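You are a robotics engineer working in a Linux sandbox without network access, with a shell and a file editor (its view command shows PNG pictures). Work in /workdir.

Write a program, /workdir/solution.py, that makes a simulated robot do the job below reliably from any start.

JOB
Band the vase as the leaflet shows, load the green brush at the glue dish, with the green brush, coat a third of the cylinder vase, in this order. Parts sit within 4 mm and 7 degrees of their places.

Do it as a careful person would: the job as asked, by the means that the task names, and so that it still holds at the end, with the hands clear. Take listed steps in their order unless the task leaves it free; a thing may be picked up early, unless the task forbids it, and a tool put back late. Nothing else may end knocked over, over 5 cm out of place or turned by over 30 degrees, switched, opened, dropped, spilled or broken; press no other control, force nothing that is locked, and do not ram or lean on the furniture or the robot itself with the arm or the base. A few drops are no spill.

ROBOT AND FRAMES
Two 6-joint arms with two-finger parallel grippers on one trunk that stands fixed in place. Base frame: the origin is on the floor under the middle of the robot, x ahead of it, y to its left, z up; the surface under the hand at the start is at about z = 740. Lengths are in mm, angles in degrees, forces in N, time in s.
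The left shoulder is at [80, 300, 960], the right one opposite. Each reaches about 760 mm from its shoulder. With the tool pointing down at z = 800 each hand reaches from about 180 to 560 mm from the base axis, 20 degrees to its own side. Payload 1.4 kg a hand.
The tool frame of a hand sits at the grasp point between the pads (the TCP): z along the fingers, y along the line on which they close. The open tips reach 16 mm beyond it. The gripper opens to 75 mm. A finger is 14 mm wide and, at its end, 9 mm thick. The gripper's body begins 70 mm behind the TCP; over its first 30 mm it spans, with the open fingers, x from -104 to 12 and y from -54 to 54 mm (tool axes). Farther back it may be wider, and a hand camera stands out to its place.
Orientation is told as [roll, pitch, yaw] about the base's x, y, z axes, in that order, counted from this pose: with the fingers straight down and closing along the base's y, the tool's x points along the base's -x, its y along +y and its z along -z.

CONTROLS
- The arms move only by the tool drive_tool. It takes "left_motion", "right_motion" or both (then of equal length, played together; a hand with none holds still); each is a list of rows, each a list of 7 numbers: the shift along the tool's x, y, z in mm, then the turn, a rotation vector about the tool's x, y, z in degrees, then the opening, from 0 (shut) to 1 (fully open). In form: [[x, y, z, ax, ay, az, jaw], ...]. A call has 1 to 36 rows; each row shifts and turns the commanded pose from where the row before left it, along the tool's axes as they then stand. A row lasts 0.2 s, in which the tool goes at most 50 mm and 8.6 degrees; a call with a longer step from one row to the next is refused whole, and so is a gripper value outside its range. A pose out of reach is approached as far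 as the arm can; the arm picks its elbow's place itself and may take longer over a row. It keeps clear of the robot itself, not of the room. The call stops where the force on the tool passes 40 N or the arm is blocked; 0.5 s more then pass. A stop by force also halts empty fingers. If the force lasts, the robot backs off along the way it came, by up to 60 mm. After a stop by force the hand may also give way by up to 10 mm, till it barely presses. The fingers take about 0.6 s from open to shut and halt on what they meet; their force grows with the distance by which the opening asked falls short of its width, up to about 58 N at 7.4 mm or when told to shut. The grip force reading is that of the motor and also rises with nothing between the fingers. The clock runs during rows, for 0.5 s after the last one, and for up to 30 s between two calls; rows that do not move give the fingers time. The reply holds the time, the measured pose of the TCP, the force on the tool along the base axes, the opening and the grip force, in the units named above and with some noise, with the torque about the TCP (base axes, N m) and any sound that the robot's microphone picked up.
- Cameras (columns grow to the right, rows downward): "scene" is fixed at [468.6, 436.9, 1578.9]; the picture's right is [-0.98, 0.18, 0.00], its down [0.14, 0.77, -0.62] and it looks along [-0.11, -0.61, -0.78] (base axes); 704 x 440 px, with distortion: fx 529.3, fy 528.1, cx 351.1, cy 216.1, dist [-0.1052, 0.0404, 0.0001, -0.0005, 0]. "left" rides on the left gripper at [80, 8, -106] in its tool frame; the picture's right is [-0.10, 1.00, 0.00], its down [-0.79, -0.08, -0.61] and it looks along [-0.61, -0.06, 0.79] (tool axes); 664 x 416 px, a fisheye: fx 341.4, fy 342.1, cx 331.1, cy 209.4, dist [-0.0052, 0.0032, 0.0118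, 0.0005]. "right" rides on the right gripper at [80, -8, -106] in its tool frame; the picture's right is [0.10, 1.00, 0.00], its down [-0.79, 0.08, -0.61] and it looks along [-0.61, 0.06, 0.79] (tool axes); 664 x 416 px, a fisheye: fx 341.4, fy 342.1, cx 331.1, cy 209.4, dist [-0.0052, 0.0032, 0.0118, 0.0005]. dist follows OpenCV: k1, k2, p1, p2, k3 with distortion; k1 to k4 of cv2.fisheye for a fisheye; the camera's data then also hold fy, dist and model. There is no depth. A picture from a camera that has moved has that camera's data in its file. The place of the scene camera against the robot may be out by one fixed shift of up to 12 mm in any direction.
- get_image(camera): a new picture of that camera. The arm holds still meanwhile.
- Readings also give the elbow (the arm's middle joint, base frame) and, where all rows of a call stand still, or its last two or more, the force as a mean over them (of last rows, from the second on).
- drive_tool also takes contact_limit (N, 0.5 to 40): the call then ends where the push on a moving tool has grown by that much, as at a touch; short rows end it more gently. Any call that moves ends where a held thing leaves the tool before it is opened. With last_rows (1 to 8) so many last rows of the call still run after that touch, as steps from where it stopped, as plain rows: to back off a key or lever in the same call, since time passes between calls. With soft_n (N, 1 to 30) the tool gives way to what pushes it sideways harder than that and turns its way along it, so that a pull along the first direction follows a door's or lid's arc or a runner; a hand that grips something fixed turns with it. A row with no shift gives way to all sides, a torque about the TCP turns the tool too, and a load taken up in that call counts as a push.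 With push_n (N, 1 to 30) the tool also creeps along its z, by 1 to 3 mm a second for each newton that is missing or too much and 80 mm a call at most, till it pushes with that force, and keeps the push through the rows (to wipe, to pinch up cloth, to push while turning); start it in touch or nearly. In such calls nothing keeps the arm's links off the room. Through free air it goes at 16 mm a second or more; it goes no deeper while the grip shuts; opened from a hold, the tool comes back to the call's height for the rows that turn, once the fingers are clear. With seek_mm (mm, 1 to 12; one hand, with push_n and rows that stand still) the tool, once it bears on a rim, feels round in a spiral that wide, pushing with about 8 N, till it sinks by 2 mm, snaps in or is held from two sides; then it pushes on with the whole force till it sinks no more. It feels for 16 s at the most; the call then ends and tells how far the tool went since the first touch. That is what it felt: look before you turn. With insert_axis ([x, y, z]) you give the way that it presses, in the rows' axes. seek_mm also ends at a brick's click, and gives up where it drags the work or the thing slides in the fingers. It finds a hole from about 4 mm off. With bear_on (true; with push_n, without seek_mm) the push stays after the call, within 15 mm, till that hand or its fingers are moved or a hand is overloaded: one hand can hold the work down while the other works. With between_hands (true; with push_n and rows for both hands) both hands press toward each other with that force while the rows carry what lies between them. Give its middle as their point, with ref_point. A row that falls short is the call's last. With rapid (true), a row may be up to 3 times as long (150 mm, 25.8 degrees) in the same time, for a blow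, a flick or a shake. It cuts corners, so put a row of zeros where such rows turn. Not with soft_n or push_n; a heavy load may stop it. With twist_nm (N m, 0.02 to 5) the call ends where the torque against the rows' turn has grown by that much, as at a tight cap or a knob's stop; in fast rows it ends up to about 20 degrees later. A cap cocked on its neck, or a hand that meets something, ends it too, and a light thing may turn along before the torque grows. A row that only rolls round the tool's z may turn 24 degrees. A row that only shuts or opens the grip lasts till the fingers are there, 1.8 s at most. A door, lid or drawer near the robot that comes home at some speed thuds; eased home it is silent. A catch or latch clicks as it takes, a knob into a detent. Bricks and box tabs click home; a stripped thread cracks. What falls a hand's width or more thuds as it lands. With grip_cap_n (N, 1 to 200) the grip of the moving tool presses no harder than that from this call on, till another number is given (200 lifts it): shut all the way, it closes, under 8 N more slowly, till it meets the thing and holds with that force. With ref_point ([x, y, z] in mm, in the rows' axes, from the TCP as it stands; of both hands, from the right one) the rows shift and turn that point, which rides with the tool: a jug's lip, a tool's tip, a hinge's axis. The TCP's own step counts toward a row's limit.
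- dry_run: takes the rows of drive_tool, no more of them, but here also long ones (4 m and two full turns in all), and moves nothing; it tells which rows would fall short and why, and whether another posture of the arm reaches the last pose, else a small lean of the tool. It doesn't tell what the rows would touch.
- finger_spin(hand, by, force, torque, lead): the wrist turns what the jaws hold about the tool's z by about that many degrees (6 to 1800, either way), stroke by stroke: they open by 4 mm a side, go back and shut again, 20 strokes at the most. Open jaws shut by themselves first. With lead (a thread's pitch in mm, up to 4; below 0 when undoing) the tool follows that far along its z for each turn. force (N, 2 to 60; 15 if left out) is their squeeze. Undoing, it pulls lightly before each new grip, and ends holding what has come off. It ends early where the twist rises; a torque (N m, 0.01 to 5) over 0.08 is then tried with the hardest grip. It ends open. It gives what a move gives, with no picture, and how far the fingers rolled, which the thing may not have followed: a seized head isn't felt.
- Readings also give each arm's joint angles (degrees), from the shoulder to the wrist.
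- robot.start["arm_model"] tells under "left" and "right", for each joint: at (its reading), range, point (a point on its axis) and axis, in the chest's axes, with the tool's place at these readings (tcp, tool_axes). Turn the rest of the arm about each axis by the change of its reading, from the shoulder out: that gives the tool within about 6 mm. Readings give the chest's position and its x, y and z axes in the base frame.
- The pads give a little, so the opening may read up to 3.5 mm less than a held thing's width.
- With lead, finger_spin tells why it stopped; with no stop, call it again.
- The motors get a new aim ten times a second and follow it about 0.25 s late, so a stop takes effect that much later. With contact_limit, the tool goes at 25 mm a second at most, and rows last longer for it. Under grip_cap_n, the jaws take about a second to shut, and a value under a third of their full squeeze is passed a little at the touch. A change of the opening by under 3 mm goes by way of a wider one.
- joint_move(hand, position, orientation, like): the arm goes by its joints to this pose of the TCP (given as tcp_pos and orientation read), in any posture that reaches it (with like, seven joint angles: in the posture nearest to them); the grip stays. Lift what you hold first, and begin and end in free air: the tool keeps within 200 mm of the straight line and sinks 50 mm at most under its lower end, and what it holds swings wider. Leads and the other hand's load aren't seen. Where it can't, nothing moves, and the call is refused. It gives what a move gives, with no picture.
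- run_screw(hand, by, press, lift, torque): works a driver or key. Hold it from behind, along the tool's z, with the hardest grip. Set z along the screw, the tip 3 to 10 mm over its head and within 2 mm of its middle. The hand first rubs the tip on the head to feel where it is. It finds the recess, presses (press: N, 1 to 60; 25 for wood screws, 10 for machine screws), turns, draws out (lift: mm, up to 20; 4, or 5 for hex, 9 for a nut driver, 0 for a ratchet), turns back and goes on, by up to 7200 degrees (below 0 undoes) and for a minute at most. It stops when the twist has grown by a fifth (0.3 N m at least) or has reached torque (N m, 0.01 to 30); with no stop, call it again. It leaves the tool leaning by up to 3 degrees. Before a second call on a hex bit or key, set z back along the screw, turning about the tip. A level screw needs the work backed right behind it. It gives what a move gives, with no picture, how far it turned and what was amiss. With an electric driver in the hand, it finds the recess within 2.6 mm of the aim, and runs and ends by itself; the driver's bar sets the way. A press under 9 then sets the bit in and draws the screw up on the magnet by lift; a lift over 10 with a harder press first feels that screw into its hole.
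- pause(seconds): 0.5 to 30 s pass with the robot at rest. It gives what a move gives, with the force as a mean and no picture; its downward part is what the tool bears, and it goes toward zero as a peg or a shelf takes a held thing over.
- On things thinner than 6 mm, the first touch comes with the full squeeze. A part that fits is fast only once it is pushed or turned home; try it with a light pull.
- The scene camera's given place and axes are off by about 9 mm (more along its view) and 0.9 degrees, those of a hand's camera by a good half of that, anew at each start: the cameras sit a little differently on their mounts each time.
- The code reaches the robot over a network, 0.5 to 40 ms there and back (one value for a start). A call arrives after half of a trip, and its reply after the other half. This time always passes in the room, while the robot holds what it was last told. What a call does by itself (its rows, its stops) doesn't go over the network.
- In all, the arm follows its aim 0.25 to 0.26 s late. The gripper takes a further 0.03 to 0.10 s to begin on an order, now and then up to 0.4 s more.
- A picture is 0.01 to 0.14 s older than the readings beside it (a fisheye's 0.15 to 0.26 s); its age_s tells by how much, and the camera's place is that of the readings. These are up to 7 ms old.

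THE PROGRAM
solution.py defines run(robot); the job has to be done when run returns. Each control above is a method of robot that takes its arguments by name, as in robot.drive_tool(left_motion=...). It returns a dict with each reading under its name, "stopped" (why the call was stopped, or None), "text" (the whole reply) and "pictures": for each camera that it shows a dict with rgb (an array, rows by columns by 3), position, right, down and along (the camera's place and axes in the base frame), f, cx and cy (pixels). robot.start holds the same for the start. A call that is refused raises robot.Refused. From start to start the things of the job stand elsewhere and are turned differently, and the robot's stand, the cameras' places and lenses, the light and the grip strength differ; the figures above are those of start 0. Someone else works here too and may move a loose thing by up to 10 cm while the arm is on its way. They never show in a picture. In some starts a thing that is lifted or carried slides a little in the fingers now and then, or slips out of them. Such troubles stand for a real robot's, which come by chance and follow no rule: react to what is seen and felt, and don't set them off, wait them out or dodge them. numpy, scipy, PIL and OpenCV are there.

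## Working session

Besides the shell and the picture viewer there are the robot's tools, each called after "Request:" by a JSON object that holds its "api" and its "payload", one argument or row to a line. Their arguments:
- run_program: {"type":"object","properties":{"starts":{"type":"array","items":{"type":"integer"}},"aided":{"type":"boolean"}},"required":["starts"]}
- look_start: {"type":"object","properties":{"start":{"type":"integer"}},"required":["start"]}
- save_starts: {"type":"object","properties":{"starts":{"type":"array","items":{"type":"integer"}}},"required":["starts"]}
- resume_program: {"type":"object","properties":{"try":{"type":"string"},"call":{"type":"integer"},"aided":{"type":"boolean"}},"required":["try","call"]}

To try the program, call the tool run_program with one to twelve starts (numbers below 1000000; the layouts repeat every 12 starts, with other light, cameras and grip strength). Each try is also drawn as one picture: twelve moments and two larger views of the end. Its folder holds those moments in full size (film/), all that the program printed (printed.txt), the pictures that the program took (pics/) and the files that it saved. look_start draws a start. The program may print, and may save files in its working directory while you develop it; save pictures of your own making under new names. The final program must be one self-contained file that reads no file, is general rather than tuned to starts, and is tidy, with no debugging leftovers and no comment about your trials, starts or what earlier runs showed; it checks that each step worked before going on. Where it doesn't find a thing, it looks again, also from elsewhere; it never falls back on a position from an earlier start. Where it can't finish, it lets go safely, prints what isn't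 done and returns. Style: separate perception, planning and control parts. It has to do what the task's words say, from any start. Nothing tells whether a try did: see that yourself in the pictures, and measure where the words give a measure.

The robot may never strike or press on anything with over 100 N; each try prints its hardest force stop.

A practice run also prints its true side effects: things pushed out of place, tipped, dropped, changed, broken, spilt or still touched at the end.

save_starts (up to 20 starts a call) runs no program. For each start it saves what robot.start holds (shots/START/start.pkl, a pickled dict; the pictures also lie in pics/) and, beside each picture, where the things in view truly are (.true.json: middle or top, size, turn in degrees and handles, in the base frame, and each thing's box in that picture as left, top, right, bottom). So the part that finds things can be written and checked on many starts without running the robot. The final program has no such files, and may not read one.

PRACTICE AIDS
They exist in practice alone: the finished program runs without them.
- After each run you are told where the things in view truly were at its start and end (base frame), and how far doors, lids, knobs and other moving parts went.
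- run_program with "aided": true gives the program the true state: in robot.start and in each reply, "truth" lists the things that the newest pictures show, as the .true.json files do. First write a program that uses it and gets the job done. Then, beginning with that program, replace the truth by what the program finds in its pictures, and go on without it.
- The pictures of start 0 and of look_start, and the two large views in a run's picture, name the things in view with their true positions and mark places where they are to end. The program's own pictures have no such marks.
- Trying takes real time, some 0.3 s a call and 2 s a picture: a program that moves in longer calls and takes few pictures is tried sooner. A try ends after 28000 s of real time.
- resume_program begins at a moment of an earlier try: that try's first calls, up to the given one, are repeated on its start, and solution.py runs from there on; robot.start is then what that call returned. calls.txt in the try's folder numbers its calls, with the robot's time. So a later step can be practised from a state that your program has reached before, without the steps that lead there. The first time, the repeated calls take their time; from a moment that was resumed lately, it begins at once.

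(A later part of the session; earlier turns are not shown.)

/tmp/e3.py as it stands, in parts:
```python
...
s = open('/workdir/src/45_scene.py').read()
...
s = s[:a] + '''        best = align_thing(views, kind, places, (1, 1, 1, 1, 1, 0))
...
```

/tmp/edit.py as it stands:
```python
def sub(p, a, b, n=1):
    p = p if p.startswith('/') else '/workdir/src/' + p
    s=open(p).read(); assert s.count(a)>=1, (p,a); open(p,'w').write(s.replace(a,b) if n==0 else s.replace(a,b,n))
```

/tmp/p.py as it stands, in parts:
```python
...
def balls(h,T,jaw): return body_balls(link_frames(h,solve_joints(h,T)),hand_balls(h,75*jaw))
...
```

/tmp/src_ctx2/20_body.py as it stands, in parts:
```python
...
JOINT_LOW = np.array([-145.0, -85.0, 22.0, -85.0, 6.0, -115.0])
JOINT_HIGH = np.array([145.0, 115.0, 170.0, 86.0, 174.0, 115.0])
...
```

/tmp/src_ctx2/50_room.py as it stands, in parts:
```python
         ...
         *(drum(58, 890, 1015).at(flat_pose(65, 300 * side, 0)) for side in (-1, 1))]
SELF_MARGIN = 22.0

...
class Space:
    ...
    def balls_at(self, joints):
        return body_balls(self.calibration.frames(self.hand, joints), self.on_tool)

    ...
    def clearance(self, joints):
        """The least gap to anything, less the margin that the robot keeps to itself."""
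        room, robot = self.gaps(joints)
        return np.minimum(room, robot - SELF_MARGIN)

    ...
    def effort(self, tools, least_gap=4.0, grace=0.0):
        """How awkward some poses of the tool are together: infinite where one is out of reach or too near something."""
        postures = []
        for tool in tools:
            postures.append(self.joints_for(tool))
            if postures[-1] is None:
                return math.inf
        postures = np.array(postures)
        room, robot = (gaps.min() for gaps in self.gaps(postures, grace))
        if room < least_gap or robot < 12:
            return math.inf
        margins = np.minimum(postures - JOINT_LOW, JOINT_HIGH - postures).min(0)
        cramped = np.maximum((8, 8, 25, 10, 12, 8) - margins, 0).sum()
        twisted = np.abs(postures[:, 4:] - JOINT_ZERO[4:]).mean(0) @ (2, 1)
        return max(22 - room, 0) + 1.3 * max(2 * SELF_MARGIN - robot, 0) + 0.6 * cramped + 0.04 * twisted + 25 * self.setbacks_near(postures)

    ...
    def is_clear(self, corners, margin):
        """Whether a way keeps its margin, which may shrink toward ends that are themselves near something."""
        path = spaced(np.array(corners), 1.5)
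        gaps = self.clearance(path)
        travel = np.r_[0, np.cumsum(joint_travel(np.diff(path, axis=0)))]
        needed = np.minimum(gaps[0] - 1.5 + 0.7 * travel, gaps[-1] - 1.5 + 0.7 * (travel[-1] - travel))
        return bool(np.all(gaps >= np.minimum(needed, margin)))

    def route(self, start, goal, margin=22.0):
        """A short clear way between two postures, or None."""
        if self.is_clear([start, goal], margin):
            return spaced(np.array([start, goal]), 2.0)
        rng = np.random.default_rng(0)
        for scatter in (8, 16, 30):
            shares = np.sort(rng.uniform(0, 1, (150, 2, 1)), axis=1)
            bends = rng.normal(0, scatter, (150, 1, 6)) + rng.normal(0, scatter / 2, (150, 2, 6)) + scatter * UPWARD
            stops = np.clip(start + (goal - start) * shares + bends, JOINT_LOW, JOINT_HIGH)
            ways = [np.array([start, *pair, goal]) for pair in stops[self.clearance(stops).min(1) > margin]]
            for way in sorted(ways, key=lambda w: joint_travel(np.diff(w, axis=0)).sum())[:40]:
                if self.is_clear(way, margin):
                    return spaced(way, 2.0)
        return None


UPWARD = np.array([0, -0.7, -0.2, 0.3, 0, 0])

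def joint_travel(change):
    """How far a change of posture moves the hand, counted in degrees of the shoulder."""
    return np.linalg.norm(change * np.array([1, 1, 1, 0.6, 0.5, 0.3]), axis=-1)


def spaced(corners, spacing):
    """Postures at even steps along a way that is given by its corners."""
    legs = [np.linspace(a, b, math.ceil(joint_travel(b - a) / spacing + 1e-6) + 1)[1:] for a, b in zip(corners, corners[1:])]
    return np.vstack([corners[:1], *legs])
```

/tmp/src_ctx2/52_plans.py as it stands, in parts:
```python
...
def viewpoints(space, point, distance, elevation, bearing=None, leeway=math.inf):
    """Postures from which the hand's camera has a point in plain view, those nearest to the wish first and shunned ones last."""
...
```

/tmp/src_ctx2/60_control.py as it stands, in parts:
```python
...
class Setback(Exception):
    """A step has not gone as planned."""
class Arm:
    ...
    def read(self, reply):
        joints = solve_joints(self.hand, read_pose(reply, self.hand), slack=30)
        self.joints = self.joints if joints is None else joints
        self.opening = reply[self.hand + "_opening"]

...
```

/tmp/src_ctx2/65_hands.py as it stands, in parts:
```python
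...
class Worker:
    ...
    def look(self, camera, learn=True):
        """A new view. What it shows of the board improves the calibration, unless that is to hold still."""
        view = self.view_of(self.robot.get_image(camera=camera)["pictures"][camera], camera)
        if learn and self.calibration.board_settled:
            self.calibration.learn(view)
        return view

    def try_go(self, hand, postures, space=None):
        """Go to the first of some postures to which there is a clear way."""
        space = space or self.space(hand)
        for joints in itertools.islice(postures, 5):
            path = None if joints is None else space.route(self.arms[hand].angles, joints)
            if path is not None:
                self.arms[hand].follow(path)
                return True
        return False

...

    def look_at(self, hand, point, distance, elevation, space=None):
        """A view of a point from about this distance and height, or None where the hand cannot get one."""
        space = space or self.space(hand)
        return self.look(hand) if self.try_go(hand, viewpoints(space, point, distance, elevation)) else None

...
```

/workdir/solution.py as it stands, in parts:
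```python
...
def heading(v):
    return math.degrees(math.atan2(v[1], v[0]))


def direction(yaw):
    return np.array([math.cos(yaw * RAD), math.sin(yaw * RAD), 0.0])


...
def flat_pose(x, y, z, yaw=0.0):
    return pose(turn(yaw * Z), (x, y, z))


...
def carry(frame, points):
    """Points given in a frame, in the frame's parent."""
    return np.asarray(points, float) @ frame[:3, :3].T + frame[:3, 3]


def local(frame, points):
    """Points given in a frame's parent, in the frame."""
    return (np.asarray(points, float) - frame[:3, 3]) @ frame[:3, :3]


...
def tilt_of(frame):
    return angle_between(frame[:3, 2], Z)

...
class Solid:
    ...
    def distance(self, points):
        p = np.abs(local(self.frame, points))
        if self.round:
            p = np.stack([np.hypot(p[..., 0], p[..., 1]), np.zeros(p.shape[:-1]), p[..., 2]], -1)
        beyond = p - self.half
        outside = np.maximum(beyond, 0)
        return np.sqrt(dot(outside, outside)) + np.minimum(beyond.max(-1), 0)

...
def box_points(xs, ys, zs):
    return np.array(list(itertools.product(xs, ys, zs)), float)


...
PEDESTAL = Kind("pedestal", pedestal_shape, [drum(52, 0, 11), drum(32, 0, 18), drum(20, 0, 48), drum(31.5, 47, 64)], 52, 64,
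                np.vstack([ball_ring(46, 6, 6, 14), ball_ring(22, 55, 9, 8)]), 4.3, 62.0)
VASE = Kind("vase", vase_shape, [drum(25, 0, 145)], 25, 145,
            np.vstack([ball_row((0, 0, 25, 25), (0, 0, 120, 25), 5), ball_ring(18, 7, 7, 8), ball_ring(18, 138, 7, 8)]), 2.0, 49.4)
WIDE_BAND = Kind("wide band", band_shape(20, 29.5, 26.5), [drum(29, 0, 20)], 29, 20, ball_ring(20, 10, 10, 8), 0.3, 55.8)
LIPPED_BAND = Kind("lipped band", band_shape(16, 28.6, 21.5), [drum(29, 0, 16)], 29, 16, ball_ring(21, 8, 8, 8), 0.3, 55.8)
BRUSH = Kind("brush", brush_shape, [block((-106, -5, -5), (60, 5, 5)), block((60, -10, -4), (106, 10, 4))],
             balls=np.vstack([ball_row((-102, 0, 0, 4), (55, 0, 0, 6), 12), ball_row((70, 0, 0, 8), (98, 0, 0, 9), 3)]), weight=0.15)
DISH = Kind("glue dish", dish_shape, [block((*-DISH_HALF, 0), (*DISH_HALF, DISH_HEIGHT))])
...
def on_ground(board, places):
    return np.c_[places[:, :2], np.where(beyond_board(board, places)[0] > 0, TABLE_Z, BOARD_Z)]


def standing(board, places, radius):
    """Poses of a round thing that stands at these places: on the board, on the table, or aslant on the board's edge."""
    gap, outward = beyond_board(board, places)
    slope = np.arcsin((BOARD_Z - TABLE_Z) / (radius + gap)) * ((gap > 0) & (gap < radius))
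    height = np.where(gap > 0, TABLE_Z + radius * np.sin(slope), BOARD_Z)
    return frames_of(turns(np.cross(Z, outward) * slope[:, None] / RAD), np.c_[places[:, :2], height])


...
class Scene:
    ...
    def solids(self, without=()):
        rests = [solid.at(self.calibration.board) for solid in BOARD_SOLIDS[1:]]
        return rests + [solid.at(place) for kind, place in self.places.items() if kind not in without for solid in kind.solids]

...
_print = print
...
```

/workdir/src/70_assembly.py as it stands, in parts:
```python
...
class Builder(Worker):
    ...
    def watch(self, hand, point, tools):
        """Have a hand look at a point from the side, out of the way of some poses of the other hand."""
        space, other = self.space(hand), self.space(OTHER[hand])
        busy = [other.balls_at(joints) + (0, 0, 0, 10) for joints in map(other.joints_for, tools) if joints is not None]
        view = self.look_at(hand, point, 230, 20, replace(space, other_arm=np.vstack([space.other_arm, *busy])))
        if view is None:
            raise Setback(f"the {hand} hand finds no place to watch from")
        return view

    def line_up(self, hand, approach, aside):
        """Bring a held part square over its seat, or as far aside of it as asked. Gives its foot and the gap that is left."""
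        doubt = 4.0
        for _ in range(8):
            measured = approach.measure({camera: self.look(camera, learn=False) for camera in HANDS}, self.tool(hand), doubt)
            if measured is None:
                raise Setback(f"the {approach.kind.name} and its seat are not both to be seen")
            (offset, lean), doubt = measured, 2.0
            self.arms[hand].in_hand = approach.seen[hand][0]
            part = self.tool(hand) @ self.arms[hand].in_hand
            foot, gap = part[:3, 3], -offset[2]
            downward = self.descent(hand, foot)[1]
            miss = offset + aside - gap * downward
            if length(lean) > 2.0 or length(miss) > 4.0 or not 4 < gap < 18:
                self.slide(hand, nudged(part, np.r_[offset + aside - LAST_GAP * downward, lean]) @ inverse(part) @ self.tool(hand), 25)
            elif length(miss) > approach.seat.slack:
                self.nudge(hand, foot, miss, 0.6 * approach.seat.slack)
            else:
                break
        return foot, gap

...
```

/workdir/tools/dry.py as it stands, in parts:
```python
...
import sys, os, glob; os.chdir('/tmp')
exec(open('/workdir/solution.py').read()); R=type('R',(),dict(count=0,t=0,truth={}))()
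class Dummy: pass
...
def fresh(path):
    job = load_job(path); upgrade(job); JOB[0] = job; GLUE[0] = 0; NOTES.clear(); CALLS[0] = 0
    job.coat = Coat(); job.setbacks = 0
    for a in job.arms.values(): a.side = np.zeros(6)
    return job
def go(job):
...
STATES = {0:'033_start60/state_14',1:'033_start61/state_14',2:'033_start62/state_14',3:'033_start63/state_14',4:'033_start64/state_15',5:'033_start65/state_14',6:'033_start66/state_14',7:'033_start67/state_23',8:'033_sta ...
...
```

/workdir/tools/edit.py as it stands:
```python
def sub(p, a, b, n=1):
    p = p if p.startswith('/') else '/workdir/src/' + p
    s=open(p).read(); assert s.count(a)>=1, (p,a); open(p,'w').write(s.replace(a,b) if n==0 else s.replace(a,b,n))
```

```bash
cd /workdir; cat > /tmp/e6.py <<'EOF'
exec(open('/workdir/tools/edit.py').read())
def between(p, a, b, new):
    p = '/workdir/src/' + p; s = open(p).read(); i = s.index(a); j = s.index(b, i) if b else len(s)
    open(p, 'w').write(s[:i] + new + s[j:])
sub('50_room.py', "SELF_MARGIN = 22.0", "SELF_MARGIN, SELF_COMFORT = 12.0, 44.0")
sub('50_room.py', "if room < least_gap or robot < 12:", "if room < least_gap or robot < SELF_MARGIN:")
sub('50_room.py', "max(2 * SELF_MARGIN - robot, 0)", "max(SELF_COMFORT - robot, 0)")
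between('50_room.py', '    def route(', 'UPWARD =', '''    def route(self, start, goal):
        """A short clear way between two postures, with a smaller margin only where it must be; or None."""
        rng = np.random.default_rng(0)
        for margin, scatter in itertools.product((22, 15, 9), (8, 16, 30)):
            if self.is_clear([start, goal], margin):
                return spaced(np.array([start, goal]), 2.0)
            shares = np.sort(rng.uniform(0, 1, (150, 2, 1)), axis=1)
            bends = rng.normal(0, scatter, (150, 1, 6)) + rng.normal(0, scatter / 2, (150, 2, 6)) + scatter * UPWARD
            stops = np.clip(start + (goal - start) * shares + bends, JOINT_LOW, JOINT_HIGH)
            ways = [np.array([start, *pair, goal]) for pair in stops[self.clearance(stops).min(1) > margin]]
            for way in sorted(ways, key=lambda w: joint_travel(np.diff(w, axis=0)).sum())[:40]:
                if self.is_clear(way, margin):
                    return spaced(way, 2.0)
        return None


''')
between('70_assembly.py', '        busy = [other.balls_at', '    def line_up', '''        busy = [replace(space, other_arm=other.balls_at(joints)) for joints in map(other.joints_for, tools) if joints is not None]
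        aside = (joints for joints in viewpoints(space, point, 230, 20) if all(each.clearance(joints) > 25 for each in busy))
        if not self.try_go(hand, aside):
            raise Setback(f"the {hand} hand finds no place to watch from")
        return self.look(hand)

''')
sub('65_hands.py', '''    def try_go(self, hand, postures, space=None):
        """Go to the first of some postures to which there is a clear way."""
        space = space or self.space(hand)
''', '''    def try_go(self, hand, postures):
        """Go to the first of some postures to which there is a clear way."""
        space = self.space(hand)
''')
sub('65_hands.py', '''    def look_at(self, hand, point, distance, elevation, space=None):
        """A view of a point from about this distance and height, or None where the hand cannot get one."""
        space = space or self.space(hand)
        return self.look(hand) if self.try_go(hand, viewpoints(space, point, distance, elevation)) else None''', '''    def look_at(self, hand, point, distance, elevation):
        """A view of a point from about this distance and height, or None where the hand cannot get one."""
        return self.look(hand) if self.try_go(hand, viewpoints(self.space(hand), point, distance, elevation)) else None''')
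EOF
python /tmp/e6.py && tools/mk.sh "MOST_SETBACKS=8"; ls runs/02[12]_start47/ runs/*start23 2>/dev/null| head -20
export OMP_NUM_THREADS=1 OPENBLAS_NUM_THREADS=1; (python tools/dry.py 0 1 2 3 4 > /tmp/d0.txt 2>&1 &  python tools/dry.py 5 6 7 8 9 10 > /tmp/d1.txt 2>&1; wait); cat /tmp/d0.txt /tmp/d1.txt
```

```text
runs/021_start47/:
calls.txt
film.png
printed.txt
shots.pkl
solution.py
state_28.pkl

runs/022_start47/:
calls.txt
film.png
printed.txt
solution.py
wig.pkl
0  OK  sb0 calls160 cpu83 | take vase r t25 o75 d0 | watch d230 | take wide r t20 o30 d5 | set | take wide r t25 o75 d4 | watch d276 | take lipp r t15 o75 d7 | watch d230 | hand [-254.  -25.   86.] 5s | take brus r t19 o34 d5 | hand [-254.  -25.   86.] 5s | show [-220.   70.  110.] 4s | sweep 18 | hand [-231.   20.  141.] 10s | lay 0 dz0 sl1
1  OK  sb0 calls161 cpu66 | take vase r t70 o75 d12 | watch d276 | take wide l t45 o75 d4 | watch d276 | take lipp r t25 o75 d1 | watch d276 | hand [-231.   20.  141.] 5s | take brus r t19 o34 d4 | hand [-231.   20.  141.] 5s | show [-220.   70.  110.] 4s | sweep 21 | hand [72. 29. 82.] 8s | lay 0 dz0 sl1
2  OK  sb0 calls168 cpu59 | take pede r t35 o75 d1 | set | take vase l t45 o75 d4 | watch d276 | take wide r t35 o75 d1 | watch d276 | take lipp r t35 o75 d1 | watch d276 | hand [-267.    8.  101.] 6s | take brus r t7 o34 d8 | hand [-267.    8.  101.] 6s | show [-150.   70.  110.] 4s | sweep 22 | hand [-189.  -12.  139.] 9s | lay 0 dz0 sl1
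3  OK  sb0 calls156 cpu61 | take vase r t35 o75 d2 | watch d276 | take wide l t35 o75 d4 | watch d276 | take lipp r t35 o75 d1 | watch d276 | hand [-62.   4. 147.] 7s | take brus r t9 o34 d15 | hand [-62.   4. 147.] 5s | show [-10.  70. 110.] 3s | sweep 19 | hand [-51.  -2. 159.] 10s | lay 0 dz0 sl0
4  OK  sb0 calls160 cpu87 | take vase r t25 o75 d0 | watch d276 | take wide r t20 o30 d5 | set | take wide r t5 o75 d6 | watch d276 | take lipp r t15 o75 d11 | watch d276 | hand [-115.  -30.  164.] 7s | take brus r t49 o34 d18 | hand [-115.  -30.  164.] 7s | show [-220.   70.  110.] 4s | sweep 18 | hand [-133.    3.  137.] 3s | lay 0 dz0 sl4
5  OK  sb0 calls176 cpu98 | take pede r t35 o75 d1 | set | take vase r t25 o75 d0 | watch d230 | take wide r t20 o30 d5 | set | take wide r t15 o75 d14 | watch d276 | take lipp r t35 o75 d1 | watch d276 | hand [ 40. -38.  91.] 5s | take brus r t7 o34 d27 | hand [ 40. -38.  91.] 6s | show [-220.   70.  110.] 4s | sweep 20 | hand [ 49.  39. 126.] 9s | lay 0 dz0 sl-1
6  OK  sb0 calls161 cpu53 | take vase r t55 o75 d6 | watch d276 | take wide r t25 o75 d1 | watch d276 | take lipp r t25 o75 d4 | watch d276 | hand [-194.   51.  125.] 4s | take brus r t19 o34 d4 | hand [-194.   51.  125.] 4s | show [-150.   70.  110.] 3s | sweep 21 | hand [-155.  -20.  149.] 6s | lay 0 dz0 sl1
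7  OK  sb0 calls161 cpu62 | take vase r t35 o75 d2 | watch d230 | take wide r t25 o75 d1 | watch d276 | take lipp r t15 o75 d4 | watch d230 | hand [-185.   56.   69.] 4s | take brus r t18 o34 d13 | hand [-185.   56.   69.] 5s | show [-150.   70.  110.] 3s | sweep 21 | hand [-135.   51.   95.] 11s | lay 0 dz0 sl0
8  OK  sb0 calls169 cpu65 | take pede l t35 o75 d1 | set | take vase r t25 o75 d0 | watch d230 | take wide r t25 o75 d1 | watch d276 | take lipp r t25 o75 d1 | watch d276 | hand [-240.  -34.  111.] 5s | take brus r t23 o34 d20 | hand [-240.  -34.  111.] 5s | show [-220.   70.  110.] 4s | sweep 20 | hand [ 98.  -6. 161.] 11s | lay 0 dz0 sl-5
9  OK  sb0 calls160 cpu57 | take vase r t35 o75 d2 | watch d230 | take wide r t25 o75 d1 | watch d276 | take lipp r t25 o75 d4 | watch d276 | hand [-173.  -19.  216.] 4s | take brus r t19 o34 d4 | hand [-173.  -19.  216.] 4s | show [-220.   70.  110.] 4s | sweep 20 | hand [ 60. -36. 158.] 8s | lay 0 dz0 sl1
10  OK  sb0 calls169 cpu54 | take pede l t25 o75 d1 | set | take vase l t45 o75 d4 | watch d276 | take wide r t25 o75 d1 | watch d276 | take lipp r t35 o75 d1 | watch d276 | hand [-231.   20.  141.] 3s | take brus r t30 o34 d21 | hand [-231.   20.  141.] 4s | show [-220.   70.  110.] 4s | sweep 21 | hand [-201.  -28.  108.] 5s | lay 0 dz0 sl-0
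```

```bash
cd /workdir; cat > tools/dry_moved.py <<'EOF'
import sys; ARGS = sys.argv[1:]; sys.argv = sys.argv[:1]
exec(open('/workdir/tools/dry.py').read())
def moved(job, rng, kind):
    board = job.calibration.board; old = job.scene.places[kind]
    for _ in range(500):
        p = old[:3, 3] + rng.uniform(40, 100) * direction(rng.uniform(0, 360))
        if kind.radius: new = standing(board, p[None], kind.radius)[0]
        else:
            new = flat_pose(*on_ground(board, p[None])[0], heading(old[:3, 0]) + rng.uniform(-25, 25))
            pts = carry(new, BRUSH.balls[:, :3] if kind is BRUSH else box_points((-32, 32), (-64, 64), [0]))
            if np.ptp(on_ground(board, pts)[:, 2]) > 0: continue
            if kind is BRUSH: new[2, 3] += 5.4
        pts = carry(new, kind.balls[:, :3] if kind.balls is not None else box_points((-32, 0, 32), (-64, -32, 0, 32, 64), [8]))
        rad = kind.balls[:, 3] if kind.balls is not None else 0
        if tilt_of(new) > 0.5 or local(board, pts)[:, 1].min() < -145: continue
        if min((s.distance(pts) - rad).min() for s in job.scene.solids([kind])) > 8:
            job.scene.places[kind] = new; return f'{kind.name}->{new[:2, 3].round()} b{local(board, new[:3, 3])[:2].round()}'
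for seed in range(int(ARGS[0]), int(ARGS[1])):
    rng = np.random.default_rng(seed); k = seed % 11; kind = [VASE, WIDE_BAND, LIPPED_BAND, BRUSH, PEDESTAL, DISH, BRUSH][seed % 7]
    job = fresh(f'/workdir/runs/{STATES[k]}.pkl'); what = moved(job, rng, kind)
    _print(seed, k, what, go(job), flush=True)
EOF
cp solution.py /tmp/sol_dry.py; sed -i "s#exec(open('/workdir/solution.py').read())#exec(open(os.environ.get('SOL', '/workdir/solution.py')).read())#" tools/dry.py
export OMP_NUM_THREADS=1 OPENBLAS_NUM_THREADS=1; SOL=/tmp/sol_dry.py nohup nice -n 19 python tools/dry_moved.py 0 77 > /tmp/dm0.txt 2>&1 &
```

```text
(no output)
```

Request:
{"api": "run_program", "payload": {
  "starts": [72,73,74,75,76,77,78,79,80,81,82,83],
  "aided": true
}}

```text
start 72: the program ran to its end; ended at 394 s after 75 calls; force stops 0; side effects: none; picture: runs/036_start72/film.png
truly, at the start (base frame, mm): glass pedestal middle [410.0, -245.0, 780.0], turned 48.0 degrees; cylinder vase middle [534.0, -84.0, 820.0], turned -95.0 degrees; wide rhinestone band middle [208.0, -277.0, 757.0], turned -142.0 degrees; lipped rhinestone band middle [310.0, -334.0, 756.0], turned -101.0 degrees; green brush middle [331.0, -97.0, 771.0], turned -130.0 degrees; glue dish middle [621.0, 40.0, 753.0], turned -3.0 degrees; vase leaflet middle [526.0, -386.0, 873.0], turned -132.0 degrees; vase project board middle [385.0, -158.0, 756.0], turned -130.0 degrees
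truly, at the end (base frame, mm): glass pedestal middle [410.0, -245.0, 780.0], turned 48.0 degrees; cylinder vase middle [410.0, -245.0, 870.0], turned -106.0 degrees; wide rhinestone band middle [208.0, -277.0, 757.0], turned -142.0 degrees; lipped rhinestone band middle [310.0, -334.0, 756.0], turned -101.0 degrees; green brush middle [331.0, -97.0, 771.0], turned -130.0 degrees; glue dish middle [621.0, 40.0, 753.0], turned -3.0 degrees; vase leaflet middle [526.0, -386.0, 873.0], turned -132.0 degrees; vase project board middle [385.0, -158.0, 756.0], turned -130.0 degrees
Setback in 'seat the wide band': no hand can move the wide band to a better place.
Setback in 'seat the wide band': no hand can move the wide band to a better place.
Setback in 'seat the wide band': no hand can move the wide band to a better place.
Setback in 'seat the wide band': no hand can move the wide band to a better place.
Setback in 'seat the wide band': no hand can move the wide band to a better place.
Setback in 'seat the wide band': no hand can move the wide band to a better place.
Setback in 'seat the wide band': no hand can move the wide band to a better place.
Setback in 'seat the wide band': no hand can move the wide band to a better place.
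Not done: seat the wide band; seat the lipped band; take the brush; see how the brush sits in the fingers; load the brush; coat a third of the vase; check the banded vase.
By the glue that has left the bristles, about 0% of the vase is coated.
sim time 393.9 calls 75 pics 25 cpu 599

start 73: the program ran to its end; ended at 1069 s after 474 calls; force stops 0; side effects: none; picture: runs/036_start73/film.png
truly, at the start (base frame, mm): glass pedestal middle [453.0, -74.0, 780.0], turned -140.0 degrees; cylinder vase middle [612.0, -80.0, 809.0], turned 90.0 degrees; wide rhinestone band middle [240.0, -146.0, 758.0], turned 24.0 degrees; lipped rhinestone band middle [406.0, -231.0, 753.0], turned 117.0 degrees; green brush middle [362.0, 16.0, 771.0], turned -135.0 degrees; glue dish middle [709.0, 131.0, 753.0], turned 20.0 degrees; vase project board middle [410.0, -49.0, 756.0], turned -135.0 degrees; vase leaflet middle [630.0, -213.0, 873.0], turned -135.0 degrees
truly, at the end (base frame, mm): glass pedestal middle [453.0, -74.0, 780.0], turned -140.0 degrees; cylinder vase middle [453.0, -75.0, 870.0], turned 104.0 degrees; wide rhinestone band middle [453.0, -75.0, 822.0], turned 118.0 degrees; lipped rhinestone band middle [453.0, -75.0, 938.0], turned 138.0 degrees; green brush middle [361.0, 14.0, 771.0], turned -135.0 degrees; glue dish middle [753.0, 120.0, 753.0], turned 22.0 degrees; vase project board middle [410.0, -50.0, 756.0], turned -135.0 degrees; vase leaflet middle [630.0, -213.0, 873.0], turned -135.0 degrees
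Setback in 'see how the brush sits in the fingers': the bristles are not to be seen.
Setback in 'see how the brush sits in the fingers': the right arm stopped: stopped in row 20 (right hand): the arm was blocked; the commanded pose is now the measured one.
Setback in 'load the brush': the bristles are not to be seen.
Setback in 'load the brush': the bristles are not to be seen.
The vase is banded and coated, and the brush is back.
By the glue that has left the bristles, about 41% of the vase is coated.
sim time 1069.2 calls 474 pics 142 cpu 236

start 74: the program ran to its end; ended at 1218 s after 539 calls; force stops 0; side effects: none; picture: runs/036_start74/film.png
truly, at the start (base frame, mm): glass pedestal middle [579.0, -48.0, 780.0], turned 80.0 degrees; cylinder vase middle [571.0, 90.0, 820.0], turned 145.0 degrees; wide rhinestone band middle [411.0, -247.0, 758.0], turned 159.0 degrees; lipped rhinestone band middle [513.0, -210.0, 756.0], turned -154.0 degrees; green brush middle [400.0, -85.0, 771.0], turned -89.0 degrees; glue dish middle [482.0, 258.0, 753.0], turned -109.0 degrees; vase project board middle [480.0, -96.0, 756.0], turned -89.0 degrees
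truly, at the end (base frame, mm): glass pedestal middle [534.0, -73.0, 780.0], turned 76.0 degrees; cylinder vase middle [534.0, -72.0, 870.0], turned 122.0 degrees; wide rhinestone band middle [533.0, -72.0, 822.0], turned 150.0 degrees; lipped rhinestone band middle [533.0, -72.0, 938.0], turned -150.0 degrees; green brush middle [403.0, -86.0, 771.0], turned -89.0 degrees; glue dish middle [502.0, 256.0, 753.0], turned -108.0 degrees; vase project board middle [480.0, -97.0, 756.0], turned -89.0 degrees
Setback in 'stand the pedestal within reach': the right arm stopped: stopped in row 10 (right hand): the held thing left the tool; the commanded pose is now the measured one.
Setback in 'coat a third of the vase': the brush does not sit in the fingers as it should.
Setback in 'load the brush': the left arm stopped: stopped in row 12 (left hand): the held thing left the tool; the commanded pose is now the measured one.
Setback in 'load the brush': the bristles are not to be seen.
Setback in 'see how much glue has gone on': the bristles are not to be seen.
The vase is banded and coated, and the brush is back.
By the glue that has left the bristles, about 45% of the vase is coated.
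sim time 1218.1 calls 539 pics 165 cpu 253

start 75: the program ran to its end; ended at 698 s after 308 calls; force stops 0; side effects: none; picture: runs/036_start75/film.png
truly, at the start (base frame, mm): glass pedestal middle [457.0, 54.0, 780.0], turned -54.0 degrees; cylinder vase middle [552.0, -112.0, 820.0], turned 50.0 degrees; wide rhinestone band middle [276.0, -191.0, 758.0], turned -135.0 degrees; lipped rhinestone band middle [344.0, -322.0, 754.0], turned 37.0 degrees; green brush middle [277.0, -37.0, 746.0], turned -132.0 degrees; glue dish middle [641.0, 76.0, 753.0], turned 177.0 degrees; vase project board middle [410.0, -120.0, 756.0], turned -135.0 degrees; vase leaflet middle [653.0, -225.0, 873.0], turned -132.0 degrees
truly, at the end (base frame, mm): glass pedestal middle [458.0, 54.0, 780.0], turned -54.0 degrees; cylinder vase middle [458.0, 55.0, 870.0], turned 65.0 degrees; wide rhinestone band middle [458.0, 55.0, 822.0], turned -76.0 degrees; lipped rhinestone band middle [458.0, 54.0, 938.0], turned 162.0 degrees; green brush middle [279.0, -33.0, 746.0], turned -131.0 degrees; glue dish middle [647.0, 72.0, 753.0], turned 177.0 degrees; vase project board middle [410.0, -120.0, 756.0], turned -135.0 degrees; vase leaflet middle [653.0, -225.0, 873.0], turned -132.0 degrees
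Setback in 'see how the brush sits in the fingers': the bristles are not to be seen.
The vase is banded and coated, and the brush is back.
By the glue that has left the bristles, about 39% of the vase is coated.
sim time 697.9 calls 308 pics 98 cpu 165

start 76: the program ran to its end; ended at 1256 s after 522 calls; force stops 0; side effects: none; picture: runs/036_start76/film.png
truly, at the start (base frame, mm): glass pedestal middle [416.0, -247.0, 780.0], turned 151.0 degrees; cylinder vase middle [511.0, -137.0, 820.0], turned -149.0 degrees; wide rhinestone band middle [208.0, -256.0, 758.0], turned -100.0 degrees; lipped rhinestone band middle [217.0, -397.0, 748.0], turned 138.0 degrees; green brush middle [287.0, -67.0, 750.0], turned -120.0 degrees; glue dish middle [620.0, 40.0, 753.0], turned 159.0 degrees; vase project board middle [375.0, -156.0, 756.0], turned -135.0 degrees; vase leaflet middle [594.0, -318.0, 873.0], turned -135.0 degrees
truly, at the end (base frame, mm): glass pedestal middle [416.0, -248.0, 780.0], turned 151.0 degrees; cylinder vase middle [416.0, -249.0, 870.0], turned -165.0 degrees; wide rhinestone band middle [416.0, -248.0, 822.0], turned -133.0 degrees; lipped rhinestone band middle [415.0, -248.0, 938.0], turned -115.0 degrees; green brush middle [260.0, -74.0, 745.0], turned -128.0 degrees; glue dish middle [629.0, 33.0, 753.0], turned 159.0 degrees; vase project board middle [375.0, -156.0, 756.0], turned -135.0 degrees; vase leaflet middle [594.0, -318.0, 873.0], turned -135.0 degrees
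Setback in 'take the brush': something holds the right hand back.
Setback in 'take the brush': the brush had to be laid down to be taken in another way.
Setback in 'coat a third of the vase': the left arm stopped: stopped in row 36 (left hand): the held thing left the tool; the commanded pose is now the measured one.
Setback in 'load the brush': the bristles are not to be seen.
Setback in 'coat a third of the vase': the left hand cannot reach that far.
Setback in 'see how much glue has gone on': the brush does not sit in the fingers as it should.
Setback in 'see how much glue has gone on': the bristles are not to be seen.
Setback in 'see how much glue has gone on': the bristles are not to be seen.
Setback in 'free the hands': the brush does not sit in the fingers as it should.
Setback in 'free the hands': the brush does not sit in the fingers as it should.
Not done: see how much glue has gone on; load the brush; coat a third of the vase; put the brush back; check the banded vase.
By the glue that has left the bristles, about 31% of the vase is coated.
sim time 1256.3 calls 522 pics 159 cpu 309

start 77: the program ran to its end; ended at 543 s after 160 calls; force stops 0; side effects: none; picture: runs/036_start77/film.png
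truly, at the start (base frame, mm): glass pedestal middle [437.0, 123.0, 780.0], turned -2.0 degrees; cylinder vase middle [550.0, -48.0, 820.0], turned 145.0 degrees; wide rhinestone band middle [200.0, -149.0, 758.0], turned 99.0 degrees; lipped rhinestone band middle [341.0, -277.0, 756.0], turned -115.0 degrees; green brush middle [242.0, -8.0, 746.0], turned 47.0 degrees; glue dish middle [693.0, 92.0, 753.0], turned -19.0 degrees; vase project board middle [375.0, -85.0, 756.0], turned -135.0 degrees; vase leaflet middle [584.0, -256.0, 873.0], turned -137.0 degrees
truly, at the end (base frame, mm): glass pedestal middle [428.0, -94.0, 780.0], turned -22.0 degrees; cylinder vase middle [428.0, -93.0, 870.0], turned 145.0 degrees; wide rhinestone band middle [196.0, -122.0, 758.0], turned 98.0 degrees; lipped rhinestone band middle [341.0, -277.0, 756.0], turned -115.0 degrees; green brush middle [242.0, -8.0, 746.0], turned 47.0 degrees; glue dish middle [693.0, 92.0, 753.0], turned -19.0 degrees; vase project board middle [375.0, -84.0, 756.0], turned -135.0 degrees; vase leaflet middle [584.0, -256.0, 873.0], turned -137.0 degrees
Setback in 'seat the wide band': something holds the right hand back.
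Setback in 'seat the wide band': something holds the right hand back.
Setback in 'seat the wide band': something holds the right hand back.
Setback in 'seat the wide band': the wide band is not where it was.
Setback in 'seat the wide band': something holds the right hand back.
Setback in 'seat the wide band': something holds the right hand back.
Setback in 'seat the wide band': something holds the right hand back.
Setback in 'seat the wide band': something holds the right hand back.
Not done: seat the wide band; seat the lipped band; take the brush; see how the brush sits in the fingers; load the brush; coat a third of the vase; check the banded vase.
By the glue that has left the bristles, about 0% of the vase is coated.
sim time 543.1 calls 160 pics 42 cpu 296

start 78: the program ran to its end; ended at 1273 s after 547 calls; force stops 0; side effects: none; picture: runs/036_start78/film.png
truly, at the start (base frame, mm): glass pedestal middle [498.0, -143.0, 780.0], turned 44.0 degrees; cylinder vase middle [679.0, -11.0, 820.0], turned -92.0 degrees; wide rhinestone band middle [320.0, -114.0, 758.0], turned 10.0 degrees; lipped rhinestone band middle [395.0, -222.0, 756.0], turned 24.0 degrees; green brush middle [449.0, 10.0, 771.0], turned -141.0 degrees; glue dish middle [718.0, 174.0, 753.0], turned 173.0 degrees; vase project board middle [490.0, -59.0, 756.0], turned -141.0 degrees; vase leaflet middle [701.0, -213.0, 873.0], turned -134.0 degrees
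truly, at the end (base frame, mm): glass pedestal middle [498.0, -144.0, 780.0], turned 44.0 degrees; cylinder vase middle [498.0, -144.0, 870.0], turned -105.0 degrees; wide rhinestone band middle [498.0, -144.0, 822.0], turned -29.0 degrees; lipped rhinestone band middle [498.0, -144.0, 938.0], turned 43.0 degrees; green brush middle [383.0, -145.0, 753.0], turned -62.0 degrees; glue dish middle [733.0, 169.0, 753.0], turned 175.0 degrees; vase project board middle [490.0, -59.0, 756.0], turned -141.0 degrees
Setback in 'take the brush': the brush had to be laid down to be taken in another way.
Setback in 'load the brush': the bristles are not to be seen.
Setback in 'load the brush': the bristles are not to be seen.
Setback in 'load the brush': the bristles are not to be seen.
Setback in 'coat a third of the vase': the left hand cannot reach that far.
Setback in 'load the brush': the left hand cannot reach that far.
Setback in 'coat a third of the vase': the left arm stopped: stopped in row 10 (left hand): the held thing left the tool; the commanded pose is now the measured one.
Setback in 'take the brush': the right hand cannot reach that far.
Not done: take the brush; see how much glue has gone on; see how the brush sits in the fingers; load the brush; coat a third of the vase; put the brush back; check the banded vase.
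By the glue that has left the bristles, about 28% of the vase is coated.
sim time 1273.1 calls 547 pics 167 cpu 281

start 79: the program ran to its end; ended at 1065 s after 463 calls; force stops 0; side effects: none; picture: runs/036_start79/film.png
truly, at the start (base frame, mm): glass pedestal middle [437.0, -150.0, 780.0], turned -127.0 degrees; cylinder vase middle [508.0, 60.0, 820.0], turned 118.0 degrees; wide rhinestone band middle [311.0, -85.0, 758.0], turned -135.0 degrees; lipped rhinestone band middle [346.0, -225.0, 753.0], turned -23.0 degrees; green brush middle [330.0, 69.0, 746.0], turned -138.0 degrees; glue dish middle [626.0, 211.0, 753.0], turned 42.0 degrees; vase leaflet middle [628.0, -203.0, 873.0], turned -135.0 degrees; vase project board middle [445.0, -14.0, 756.0], turned -135.0 degrees; teal ribbon spool middle [354.0, -714.0, 754.0], turned -135.0 degrees
truly, at the end (base frame, mm): glass pedestal middle [438.0, -152.0, 780.0], turned -127.0 degrees; cylinder vase middle [438.0, -152.0, 870.0], turned 87.0 degrees; wide rhinestone band middle [438.0, -152.0, 822.0], turned -149.0 degrees; lipped rhinestone band middle [438.0, -151.0, 938.0], turned -54.0 degrees; green brush middle [328.0, 65.0, 746.0], turned -138.0 degrees; glue dish middle [632.0, 210.0, 753.0], turned 43.0 degrees; vase leaflet middle [628.0, -203.0, 873.0], turned -135.0 degrees; vase project board middle [446.0, -15.0, 756.0], turned -135.0 degrees
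Setback in 'seat the wide band': the wide band is not where it was.
Setback in 'load the brush': the bristles are not to be seen.
Setback in 'load the brush': the bristles are not to be seen.
Setback in 'put the brush back': something holds the right hand back.
The vase is banded and coated, and the brush is back.
By the glue that has left the bristles, about 40% of the vase is coated.
sim time 1065.2 calls 463 pics 141 cpu 225

start 80: the program ran to its end; ended at 1242 s after 558 calls; force stops 0; side effects: none; picture: runs/036_start80/film.png
truly, at the start (base frame, mm): glass pedestal middle [498.0, 154.0, 778.0], turned -48.0 degrees; cylinder vase middle [503.0, 11.0, 820.0], turned -46.0 degrees; wide rhinestone band middle [311.0, -156.0, 758.0], turned -135.0 degrees; lipped rhinestone band middle [363.0, -284.0, 756.0], turned -50.0 degrees; green brush middle [362.0, 7.0, 750.0], turned 65.0 degrees; glue dish middle [759.0, 116.0, 753.0], turned -101.0 degrees; vase project board middle [445.0, -85.0, 756.0], turned -135.0 degrees; vase leaflet middle [653.0, -240.0, 873.0], turned -133.0 degrees
truly, at the end (base frame, mm): glass pedestal middle [472.0, -122.0, 780.0], turned -77.0 degrees; cylinder vase middle [473.0, -121.0, 870.0], turned -52.0 degrees; wide rhinestone band middle [474.0, -121.0, 822.0], turned -167.0 degrees; lipped rhinestone band middle [473.0, -122.0, 938.0], turned -95.0 degrees; green brush middle [357.0, 10.0, 748.0], turned 57.0 degrees; glue dish middle [761.0, 115.0, 753.0], turned -101.0 degrees; vase project board middle [446.0, -85.0, 756.0], turned -135.0 degrees; vase leaflet middle [653.0, -240.0, 873.0], turned -133.0 degrees
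Setback in 'seat the vase': the vase does not go into its seat.
Setback in 'take the brush': something holds the right hand back.
Setback in 'coat a third of the vase': the brush has slipped out of the fingers.
Setback in 'load the brush': the bristles are not to be seen.
Setback in 'load the brush': the brush has not taken up glue.
Setback in 'load the brush': the brush has not taken up glue.
Setback in 'take the brush': something holds the right hand back.
Setback in 'take the brush': the brush is not where it was.
Not done: take the brush; see how the brush sits in the fingers; load the brush; coat a third of the vase; put the brush back; check the banded vase.
By the glue that has left the bristles, about 21% of the vase is coated.
sim time 1242.0 calls 558 pics 184 cpu 293

start 81: the program ran to its end; ended at 875 s after 388 calls; force stops 0; side effects: none; picture: runs/036_start81/film.png
truly, at the start (base frame, mm): glass pedestal middle [512.0, -98.0, 780.0], turned 177.0 degrees; cylinder vase middle [573.0, 2.0, 820.0], turned -138.0 degrees; wide rhinestone band middle [317.0, -116.0, 758.0], turned -41.0 degrees; lipped rhinestone band middle [392.0, -202.0, 756.0], turned -46.0 degrees; green brush middle [449.0, 5.0, 771.0], turned -138.0 degrees; glue dish middle [734.0, 169.0, 753.0], turned -82.0 degrees; vase project board middle [493.0, -62.0, 756.0], turned -138.0 degrees; vase leaflet middle [688.0, -264.0, 873.0], turned -145.0 degrees
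truly, at the end (base frame, mm): glass pedestal middle [513.0, -99.0, 780.0], turned 178.0 degrees; cylinder vase middle [513.0, -100.0, 870.0], turned -159.0 degrees; wide rhinestone band middle [513.0, -101.0, 822.0], turned -91.0 degrees; lipped rhinestone band middle [513.0, -99.0, 938.0], turned -48.0 degrees; green brush middle [451.0, 7.0, 771.0], turned -137.0 degrees; glue dish middle [735.0, 169.0, 753.0], turned -82.0 degrees; vase project board middle [494.0, -62.0, 756.0], turned -138.0 degrees; vase leaflet middle [688.0, -264.0, 873.0], turned -145.0 degrees
The vase is banded and coated, and the brush is back.
By the glue that has left the bristles, about 39% of the vase is coated.
sim time 874.6 calls 388 pics 117 cpu 171

start 82: the program ran to its end; ended at 1079 s after 494 calls; force stops 0; side effects: none; picture: runs/036_start82/film.png
truly, at the start (base frame, mm): glass pedestal middle [551.0, 182.0, 779.0], turned -49.0 degrees; cylinder vase middle [661.0, 121.0, 812.0], turned -134.0 degrees; wide rhinestone band middle [327.0, -69.0, 758.0], turned -139.0 degrees; lipped rhinestone band middle [424.0, -141.0, 756.0], turned 132.0 degrees; green brush middle [434.0, 39.0, 754.0], turned 155.0 degrees; glue dish middle [659.0, 305.0, 753.0], turned 20.0 degrees; vase project board middle [445.0, -14.0, 756.0], turned -135.0 degrees; vase leaflet middle [683.0, -128.0, 873.0], turned -134.0 degrees; teal ribbon spool middle [354.0, -714.0, 754.0], turned -135.0 degrees
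truly, at the end (base frame, mm): glass pedestal middle [449.0, -48.0, 780.0], turned -79.0 degrees; cylinder vase middle [449.0, -48.0, 870.0], turned -165.0 degrees; wide rhinestone band middle [448.0, -48.0, 822.0], turned -130.0 degrees; lipped rhinestone band middle [448.0, -48.0, 938.0], turned 113.0 degrees; green brush middle [440.0, 47.0, 753.0], turned 155.0 degrees; glue dish middle [666.0, 304.0, 753.0], turned 21.0 degrees; vase project board middle [446.0, -14.0, 756.0], turned -135.0 degrees
Setback in 'seat the vase': the vase has shifted in the fingers.
Setback in 'seat the vase': the vase and its seat are not both to be seen.
Setback in 'seat the vase': the vase and its seat are not both to be seen.
Setback in 'seat the wide band': the right arm stopped: it cannot go there.
Setback in 'load the brush': the bristles are not to be seen.
The vase is banded and coated, and the brush is back.
By the glue that has left the bristles, about 43% of the vase is coated.
sim time 1078.5 calls 494 pics 155 cpu 201

start 83: the program ran to its end; ended at 781 s after 315 calls; force stops 0; side effects: none; picture: runs/036_start83/film.png
truly, at the start (base frame, mm): glass pedestal middle [499.0, 25.0, 780.0], turned 136.0 degrees; cylinder vase middle [669.0, -38.0, 812.0], turned -32.0 degrees; wide rhinestone band middle [271.0, -45.0, 758.0], turned -56.0 degrees; lipped rhinestone band middle [366.0, -216.0, 754.0], turned 57.0 degrees; green brush middle [346.0, -29.0, 754.0], turned -45.0 degrees; glue dish middle [649.0, 181.0, 753.0], turned 42.0 degrees; vase leaflet middle [665.0, -177.0, 873.0], turned -135.0 degrees; vase project board middle [445.0, -14.0, 756.0], turned -135.0 degrees; teal ribbon spool middle [354.0, -714.0,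 754.0], turned -135.0 degrees
truly, at the end (base frame, mm): glass pedestal middle [499.0, 24.0, 780.0], turned 136.0 degrees; cylinder vase middle [500.0, 24.0, 870.0], turned 10.0 degrees; wide rhinestone band middle [500.0, 24.0, 822.0], turned 9.0 degrees; lipped rhinestone band middle [500.0, 24.0, 938.0], turned 29.0 degrees; green brush middle [345.0, -29.0, 754.0], turned -45.0 degrees; glue dish middle [649.0, 181.0, 753.0], turned 42.0 degrees; vase project board middle [446.0, -14.0, 756.0], turned -135.0 degrees; vase leaflet middle [665.0, -177.0, 873.0], turned -135.0 degrees
Setback in 'see how the brush sits in the fingers': the bristles are not to be seen.
Setback in 'see how the brush sits in the fingers': the bristles are not to be seen.
Setback in 'see how the brush sits in the fingers': the bristles are not to be seen.
Setback in 'take the brush': the brush is not where it was.
Setback in 'see how the brush sits in the fingers': the bristles are not to be seen.
Setback in 'see how the brush sits in the fingers': the bristles are not to be seen.
Setback in 'see how the brush sits in the fingers': the bristles are not to be seen.
Setback in 'see how the brush sits in the fingers': the bristles are not to be seen.
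Not done: see how the brush sits in the fingers; load the brush; coat a third of the vase; put the brush back; check the banded vase.
By the glue that has left the bristles, about 0% of the vase is coated.
sim time 780.7 calls 315 pics 108 cpu 307
```

```bash
cd /workdir; cat tools/lg.sh; cat tools/show.py; for s in 73 74 75 76 78 79 80 82 83; do echo == $s; grep -B12 "bristles are not" runs/036_start$s/log.txt | grep -v " \. \|confirm" | grep "look\|in_hand\|tint" | tail -3 | cut -c1-200; done; cat /tmp/dm0.txt | cut -c1-420 | grep -v "OK  sb0"; wc -l /tmp/dm0.txt
```

```text
#!/bin/bash
# lg.sh RUN from to [width] : log lines of calls from..to without the match lines
awk -v a=$2 -v b=$3 '$1>=a && $1<=b' /workdir/runs/$1*/log.txt | grep -v "state saved" | { if [ -z "$ALL" ]; then grep -v "^ *[0-9]* *[0-9.]* *\. "; else cat; fi; } | cut -c1-${4:-230}
# show.py RUN out.png scale size  n[:what] ...   : views with the believed outlines (red) and the true ones (green), cropped around a thing
exec(open('/workdir/tools/dev.py').read())
KN = dict(pedestal=PEDESTAL, vase=VASE, wide=WIDE_BAND, lipped=LIPPED_BAND, brush=BRUSH, dish=DISH)
def views_of(run, wanted):
    folder = glob.glob(f'/workdir/runs/{run}*')[0]; shots = pickle.load(open(folder + '/shots.pkl', 'rb'))[0]; ns = {shots[k]['n'] for k in wanted}
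    vs, C = load_run(folder, lambda s: s['n'] in ns); by = {v.shot['n']: v for v in vs}
    out = [by[shots[k]['n']] for k in wanted]
    for v in out:
        v.places = {k: v.shot['places'][k.name] for k in KINDS if k.name in v.shot['places']}
        for h, (n, H) in v.shot['held'].items(): v.places[next(k for k in KINDS if k.name == n)] = v.shot['tools'][h] @ H
    return out
if __name__ == '__main__':
    run, out, s, size = sys.argv[1], sys.argv[2], int(sys.argv[3]), int(sys.argv[4]); tiles = []
    specs = [a.split(':') for a in sys.argv[5:]]
    for v, sp in zip(views_of(run, [int(a[0]) for a in specs]), specs):
        im = canvas(v, s)
        if len(sp) < 4 or sp[3] != 'raw':
            for k, P in v.places.items():
                if k is not LEAFLET: draw(im, v, shape_among([k], v.places), P, s, (0, 0, 255), 0.8)
        if len(sp) > 1: im = around(im, v, carry(v.places[KN[sp[1]]], (float(sp[2]) if len(sp) > 2 else 0) * (X if sp[1] == 'brush' else Z)), s, size)
        im = im.copy(); cv2.putText(im, f'V{sp[0]} {v.cam}', (4, 16), 0, 0.55, (0, 255, 255), 1); tiles.append(im)
    cols = max(1, min(len(tiles), 1500 // tiles[0].shape[1])); H, W = max(t.shape[0] for t in tiles), max(t.shape[1] for t in tiles)
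    tiles = [cv2.copyMakeBorder(t, 0, H - t.shape[0], 0, W - t.shape[1], 0) for t in tiles]; tiles += [tiles[0] * 0] * (-len(tiles) % cols)
    cv2.imwrite(out, np.vstack([np.hstack(tiles[k:k + cols]) for k in range(0, len(tiles), cols)]))
== 73
 263  586.9   look right V89
 275  614.4   in_hand (V92) brush <465.3,94.7,893.9 t63.2 y163> <-11.7,1.3,56.4 t89.6 y179> (1.50 1.00 0.00 1.50 3.00 2.00) = <-12.3,-0.4,56.2 t89.0 y-179>
 277  620.0   look right V93
== 74
 505 1135.5  look left V153 glas:[534.0, -73.0, 780.0]t0 cyli:[534.0, -72.0, 870.0]t0 gree:[464.0, -105.0, 880.0]t90
 505 1135.5  in_hand (V153) brush <393.1,-76.7,889.1 t71.7 y-143> <-23.2,0.5,67.7 t82.6 y178> (1.50 1.00 0.00 1.50 3.00 2.00) = <-24.7,0.2,67.0 t81.6 y180>
 507 1139.4  look right V154
== 75
 133  284.0  look left V51 glas:[458.0, 54.0, 780.0]t0 cyli:[458.0, 55.0, 870.0]t0 gree:[397.0, -88.0, 878.0]t92
 133  284.0  in_hand (V51) brush <359.3,-45.8,891.9 t67.8 y131> <-10.9,-0.1,62.9 t89.8 y-179> (1.50 1.00 0.00 1.50 3.00 2.00) = <-10.3,-0.0,63.0 t89.7 y-180>
 135  287.6  look right V52
== 76
 497 1182.7  bristle_tint = None
 502 1198.6  in_hand (V153) brush <365.2,-83.0,891.2 t70.8 y-143> <-41.9,13.3,50.7 t61.1 y162> (1.50 1.00 0.00 1.50 3.00 2.00) = <-41.3,10.7,50.1 t60.8 y166>
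 504 1204.2  look right V154
== 78
 206  465.0   look left V76 glas:[498.0, -143.0, 780.0]t0 cyli:[498.0, -143.0, 870.0]t0 gree:[612.0, 41.0, 903.0]t97
 206  465.0   in_hand (V76) brush <556.9,43.2,926.1 t56.4 y-143> <-18.7,0.7,56.1 t84.4 y180> (1.50 1.00 0.00 1.50 3.00 2.00) = <-19.6,0.9,56.0 t84.9 y-174>
 208  469.7   look right V77
== 79
 164  353.5   look right V63
 322  722.0   in_hand (V102) brush <498.3,117.5,892.9 t63.9 y148> <-15.8,0.1,57.4 t87.5 y-179> (1.50 1.00 0.00 1.50 3.00 2.00) = <-16.3,0.1,57.5 t87.6 y-180>
 324  727.4   look right V103
== 80
 459 1014.2   look left V155 glas:[472.0, -122.0, 780.0]t0 cyli:[473.0, -121.0, 870.0]t0 gree:[564.0, 72.0, 881.0]t90
 459 1014.2   in_hand (V155) brush <516.0,100.2,894.6 t65.9 y96> <-19.1,0.5,64.2 t78.6 y-179> (1.50 1.00 0.00 1.50 3.00 2.00) = <-18.2,0.5,64.3 t79.4 y-179>
 461 1018.5   look right V156
== 82
 307  643.6   in_hand (V105) brush <485.2,114.0,894.7 t64.7 y159> <-13.1,1.5,62.6 t89.4 y179> (1.50 1.00 0.00 1.50 3.00 2.00) = <-15.0,-0.5,62.6 t89.0 y-180>
 309  648.2   look right V106
== 83
 239  595.8  look right V85
 290  717.2  in_hand (V100) brush <490.8,121.3,892.3 t68.3 y168> <-11.0,-0.0,61.1 t89.5 y177> (1.50 1.00 0.00 1.50 3.00 2.00) = <-12.6,-0.5,61.0 t89.5 y178>
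 292  722.4  look right V101
2 2 lipped band->[ 498. -156.] b[61. 16.] BAD sb14 calls163 cpu414 | take pede r t35 o75 d1 | set | take vase l t35 o75 d2 | watch d276 | take wide r t35 o75 d1 | watch d276 | take lipp r t35 o75 d1 | watch d276 | hand None 7s | hand [ 47. -18.  88.] 3s | take brus r t31 o34 d12 | hand [ 47. -18.  88.] 4s | show [-150.   70.  110.] 3s | sweep 22 | hand None 3s | hand None 3s | hand None 4s | hand [ 63.  62. 139.] 4s 
13 2 brush->[485. -87.] b[-8.  4.] BAD sb8 calls0 cpu2 | Setback in 'stand the pedestal within reach': no hand can move the pedestal to a better place. | Setback in 'stand the pedestal within reach': no hand can move the pedestal to a better place. | Setback in 'stand the pedestal within reach': no hand can move the pedestal to a better place. | Setback in 'stand the pedestal within reach': no hand can move the pedes
38 5 brush->[201. -82.] b[ 120. -125.] BAD sb8 calls68 cpu63 | take pede r t35 o75 d1 | set | take vase r t25 o75 d0 | watch d230 | take wide r t20 o30 d5 | set | take wide l t35 o75 d1 | watch d230 | take lipp r t35 o75 d1 | watch d276 | Setback in 'take the brush': no hand can take the brush. | Setback in 'take the brush': no hand can take the brush. | Setback in 'take the brush': no hand can take the brush. | Setb
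41 8 brush->[324. -57.] b[  73. -116.] BAD sb8 calls60 cpu19 | take pede l t35 o75 d1 | set | take vase r t25 o75 d0 | watch d230 | take wide r t25 o75 d1 | watch d276 | take lipp r t25 o75 d1 | watch d276 | Setback in 'take the brush': no hand can take the brush. | Setback in 'take the brush': no hand can take the brush. | Setback in 'take the brush': no hand can take the brush. | Setback in 'take the brush': no han
43 10 wide band->[400. -49.] b[53. -7.] BAD sb8 calls0 cpu1 | Setback in 'stand the pedestal within reach': no hand can move the pedestal to a better place. | Setback in 'stand the pedestal within reach': no hand can move the pedestal to a better place. | Setback in 'stand the pedestal within reach': no hand can move the pedestal to a better place. | Setback in 'stand the pedestal within reach': no hand can move the 
48 4 brush->[ 235. -120.] b[  74. -133.] OK  sb1 calls169 cpu119 | take vase r t25 o75 d0 | watch d276 | take wide r t20 o30 d5 | set | take wide r t5 o75 d6 | watch d276 | take lipp r t15 o75 d11 | watch d276 | hand None 5s | hand None 5s | hand None 5s | hand None 4s | hand None 5s | hand None 4s | hand None 5s | take brus r t8 o25 d54 | hand None 6s | lay 101 dz26 sl0 | Setback in 'take the brush': the brush had t
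69 3 brush->[ 237. -121.] b[ 122. -128.] OK  sb1 calls165 cpu81 | take vase r t35 o75 d2 | watch d276 | take wide l t35 o75 d4 | watch d276 | take lipp r t35 o75 d1 | watch d276 | hand None 6s | hand None 4s | hand None 4s | hand None 3s | hand None 4s | hand None 4s | hand None 3s | hand None 4s | take brus r t8 o19 d50 | hand None 3s | lay 204 dz8 sl0 | Setback in 'take the brush': the brush had to be laid down to 
71 /tmp/dm0.txt
```

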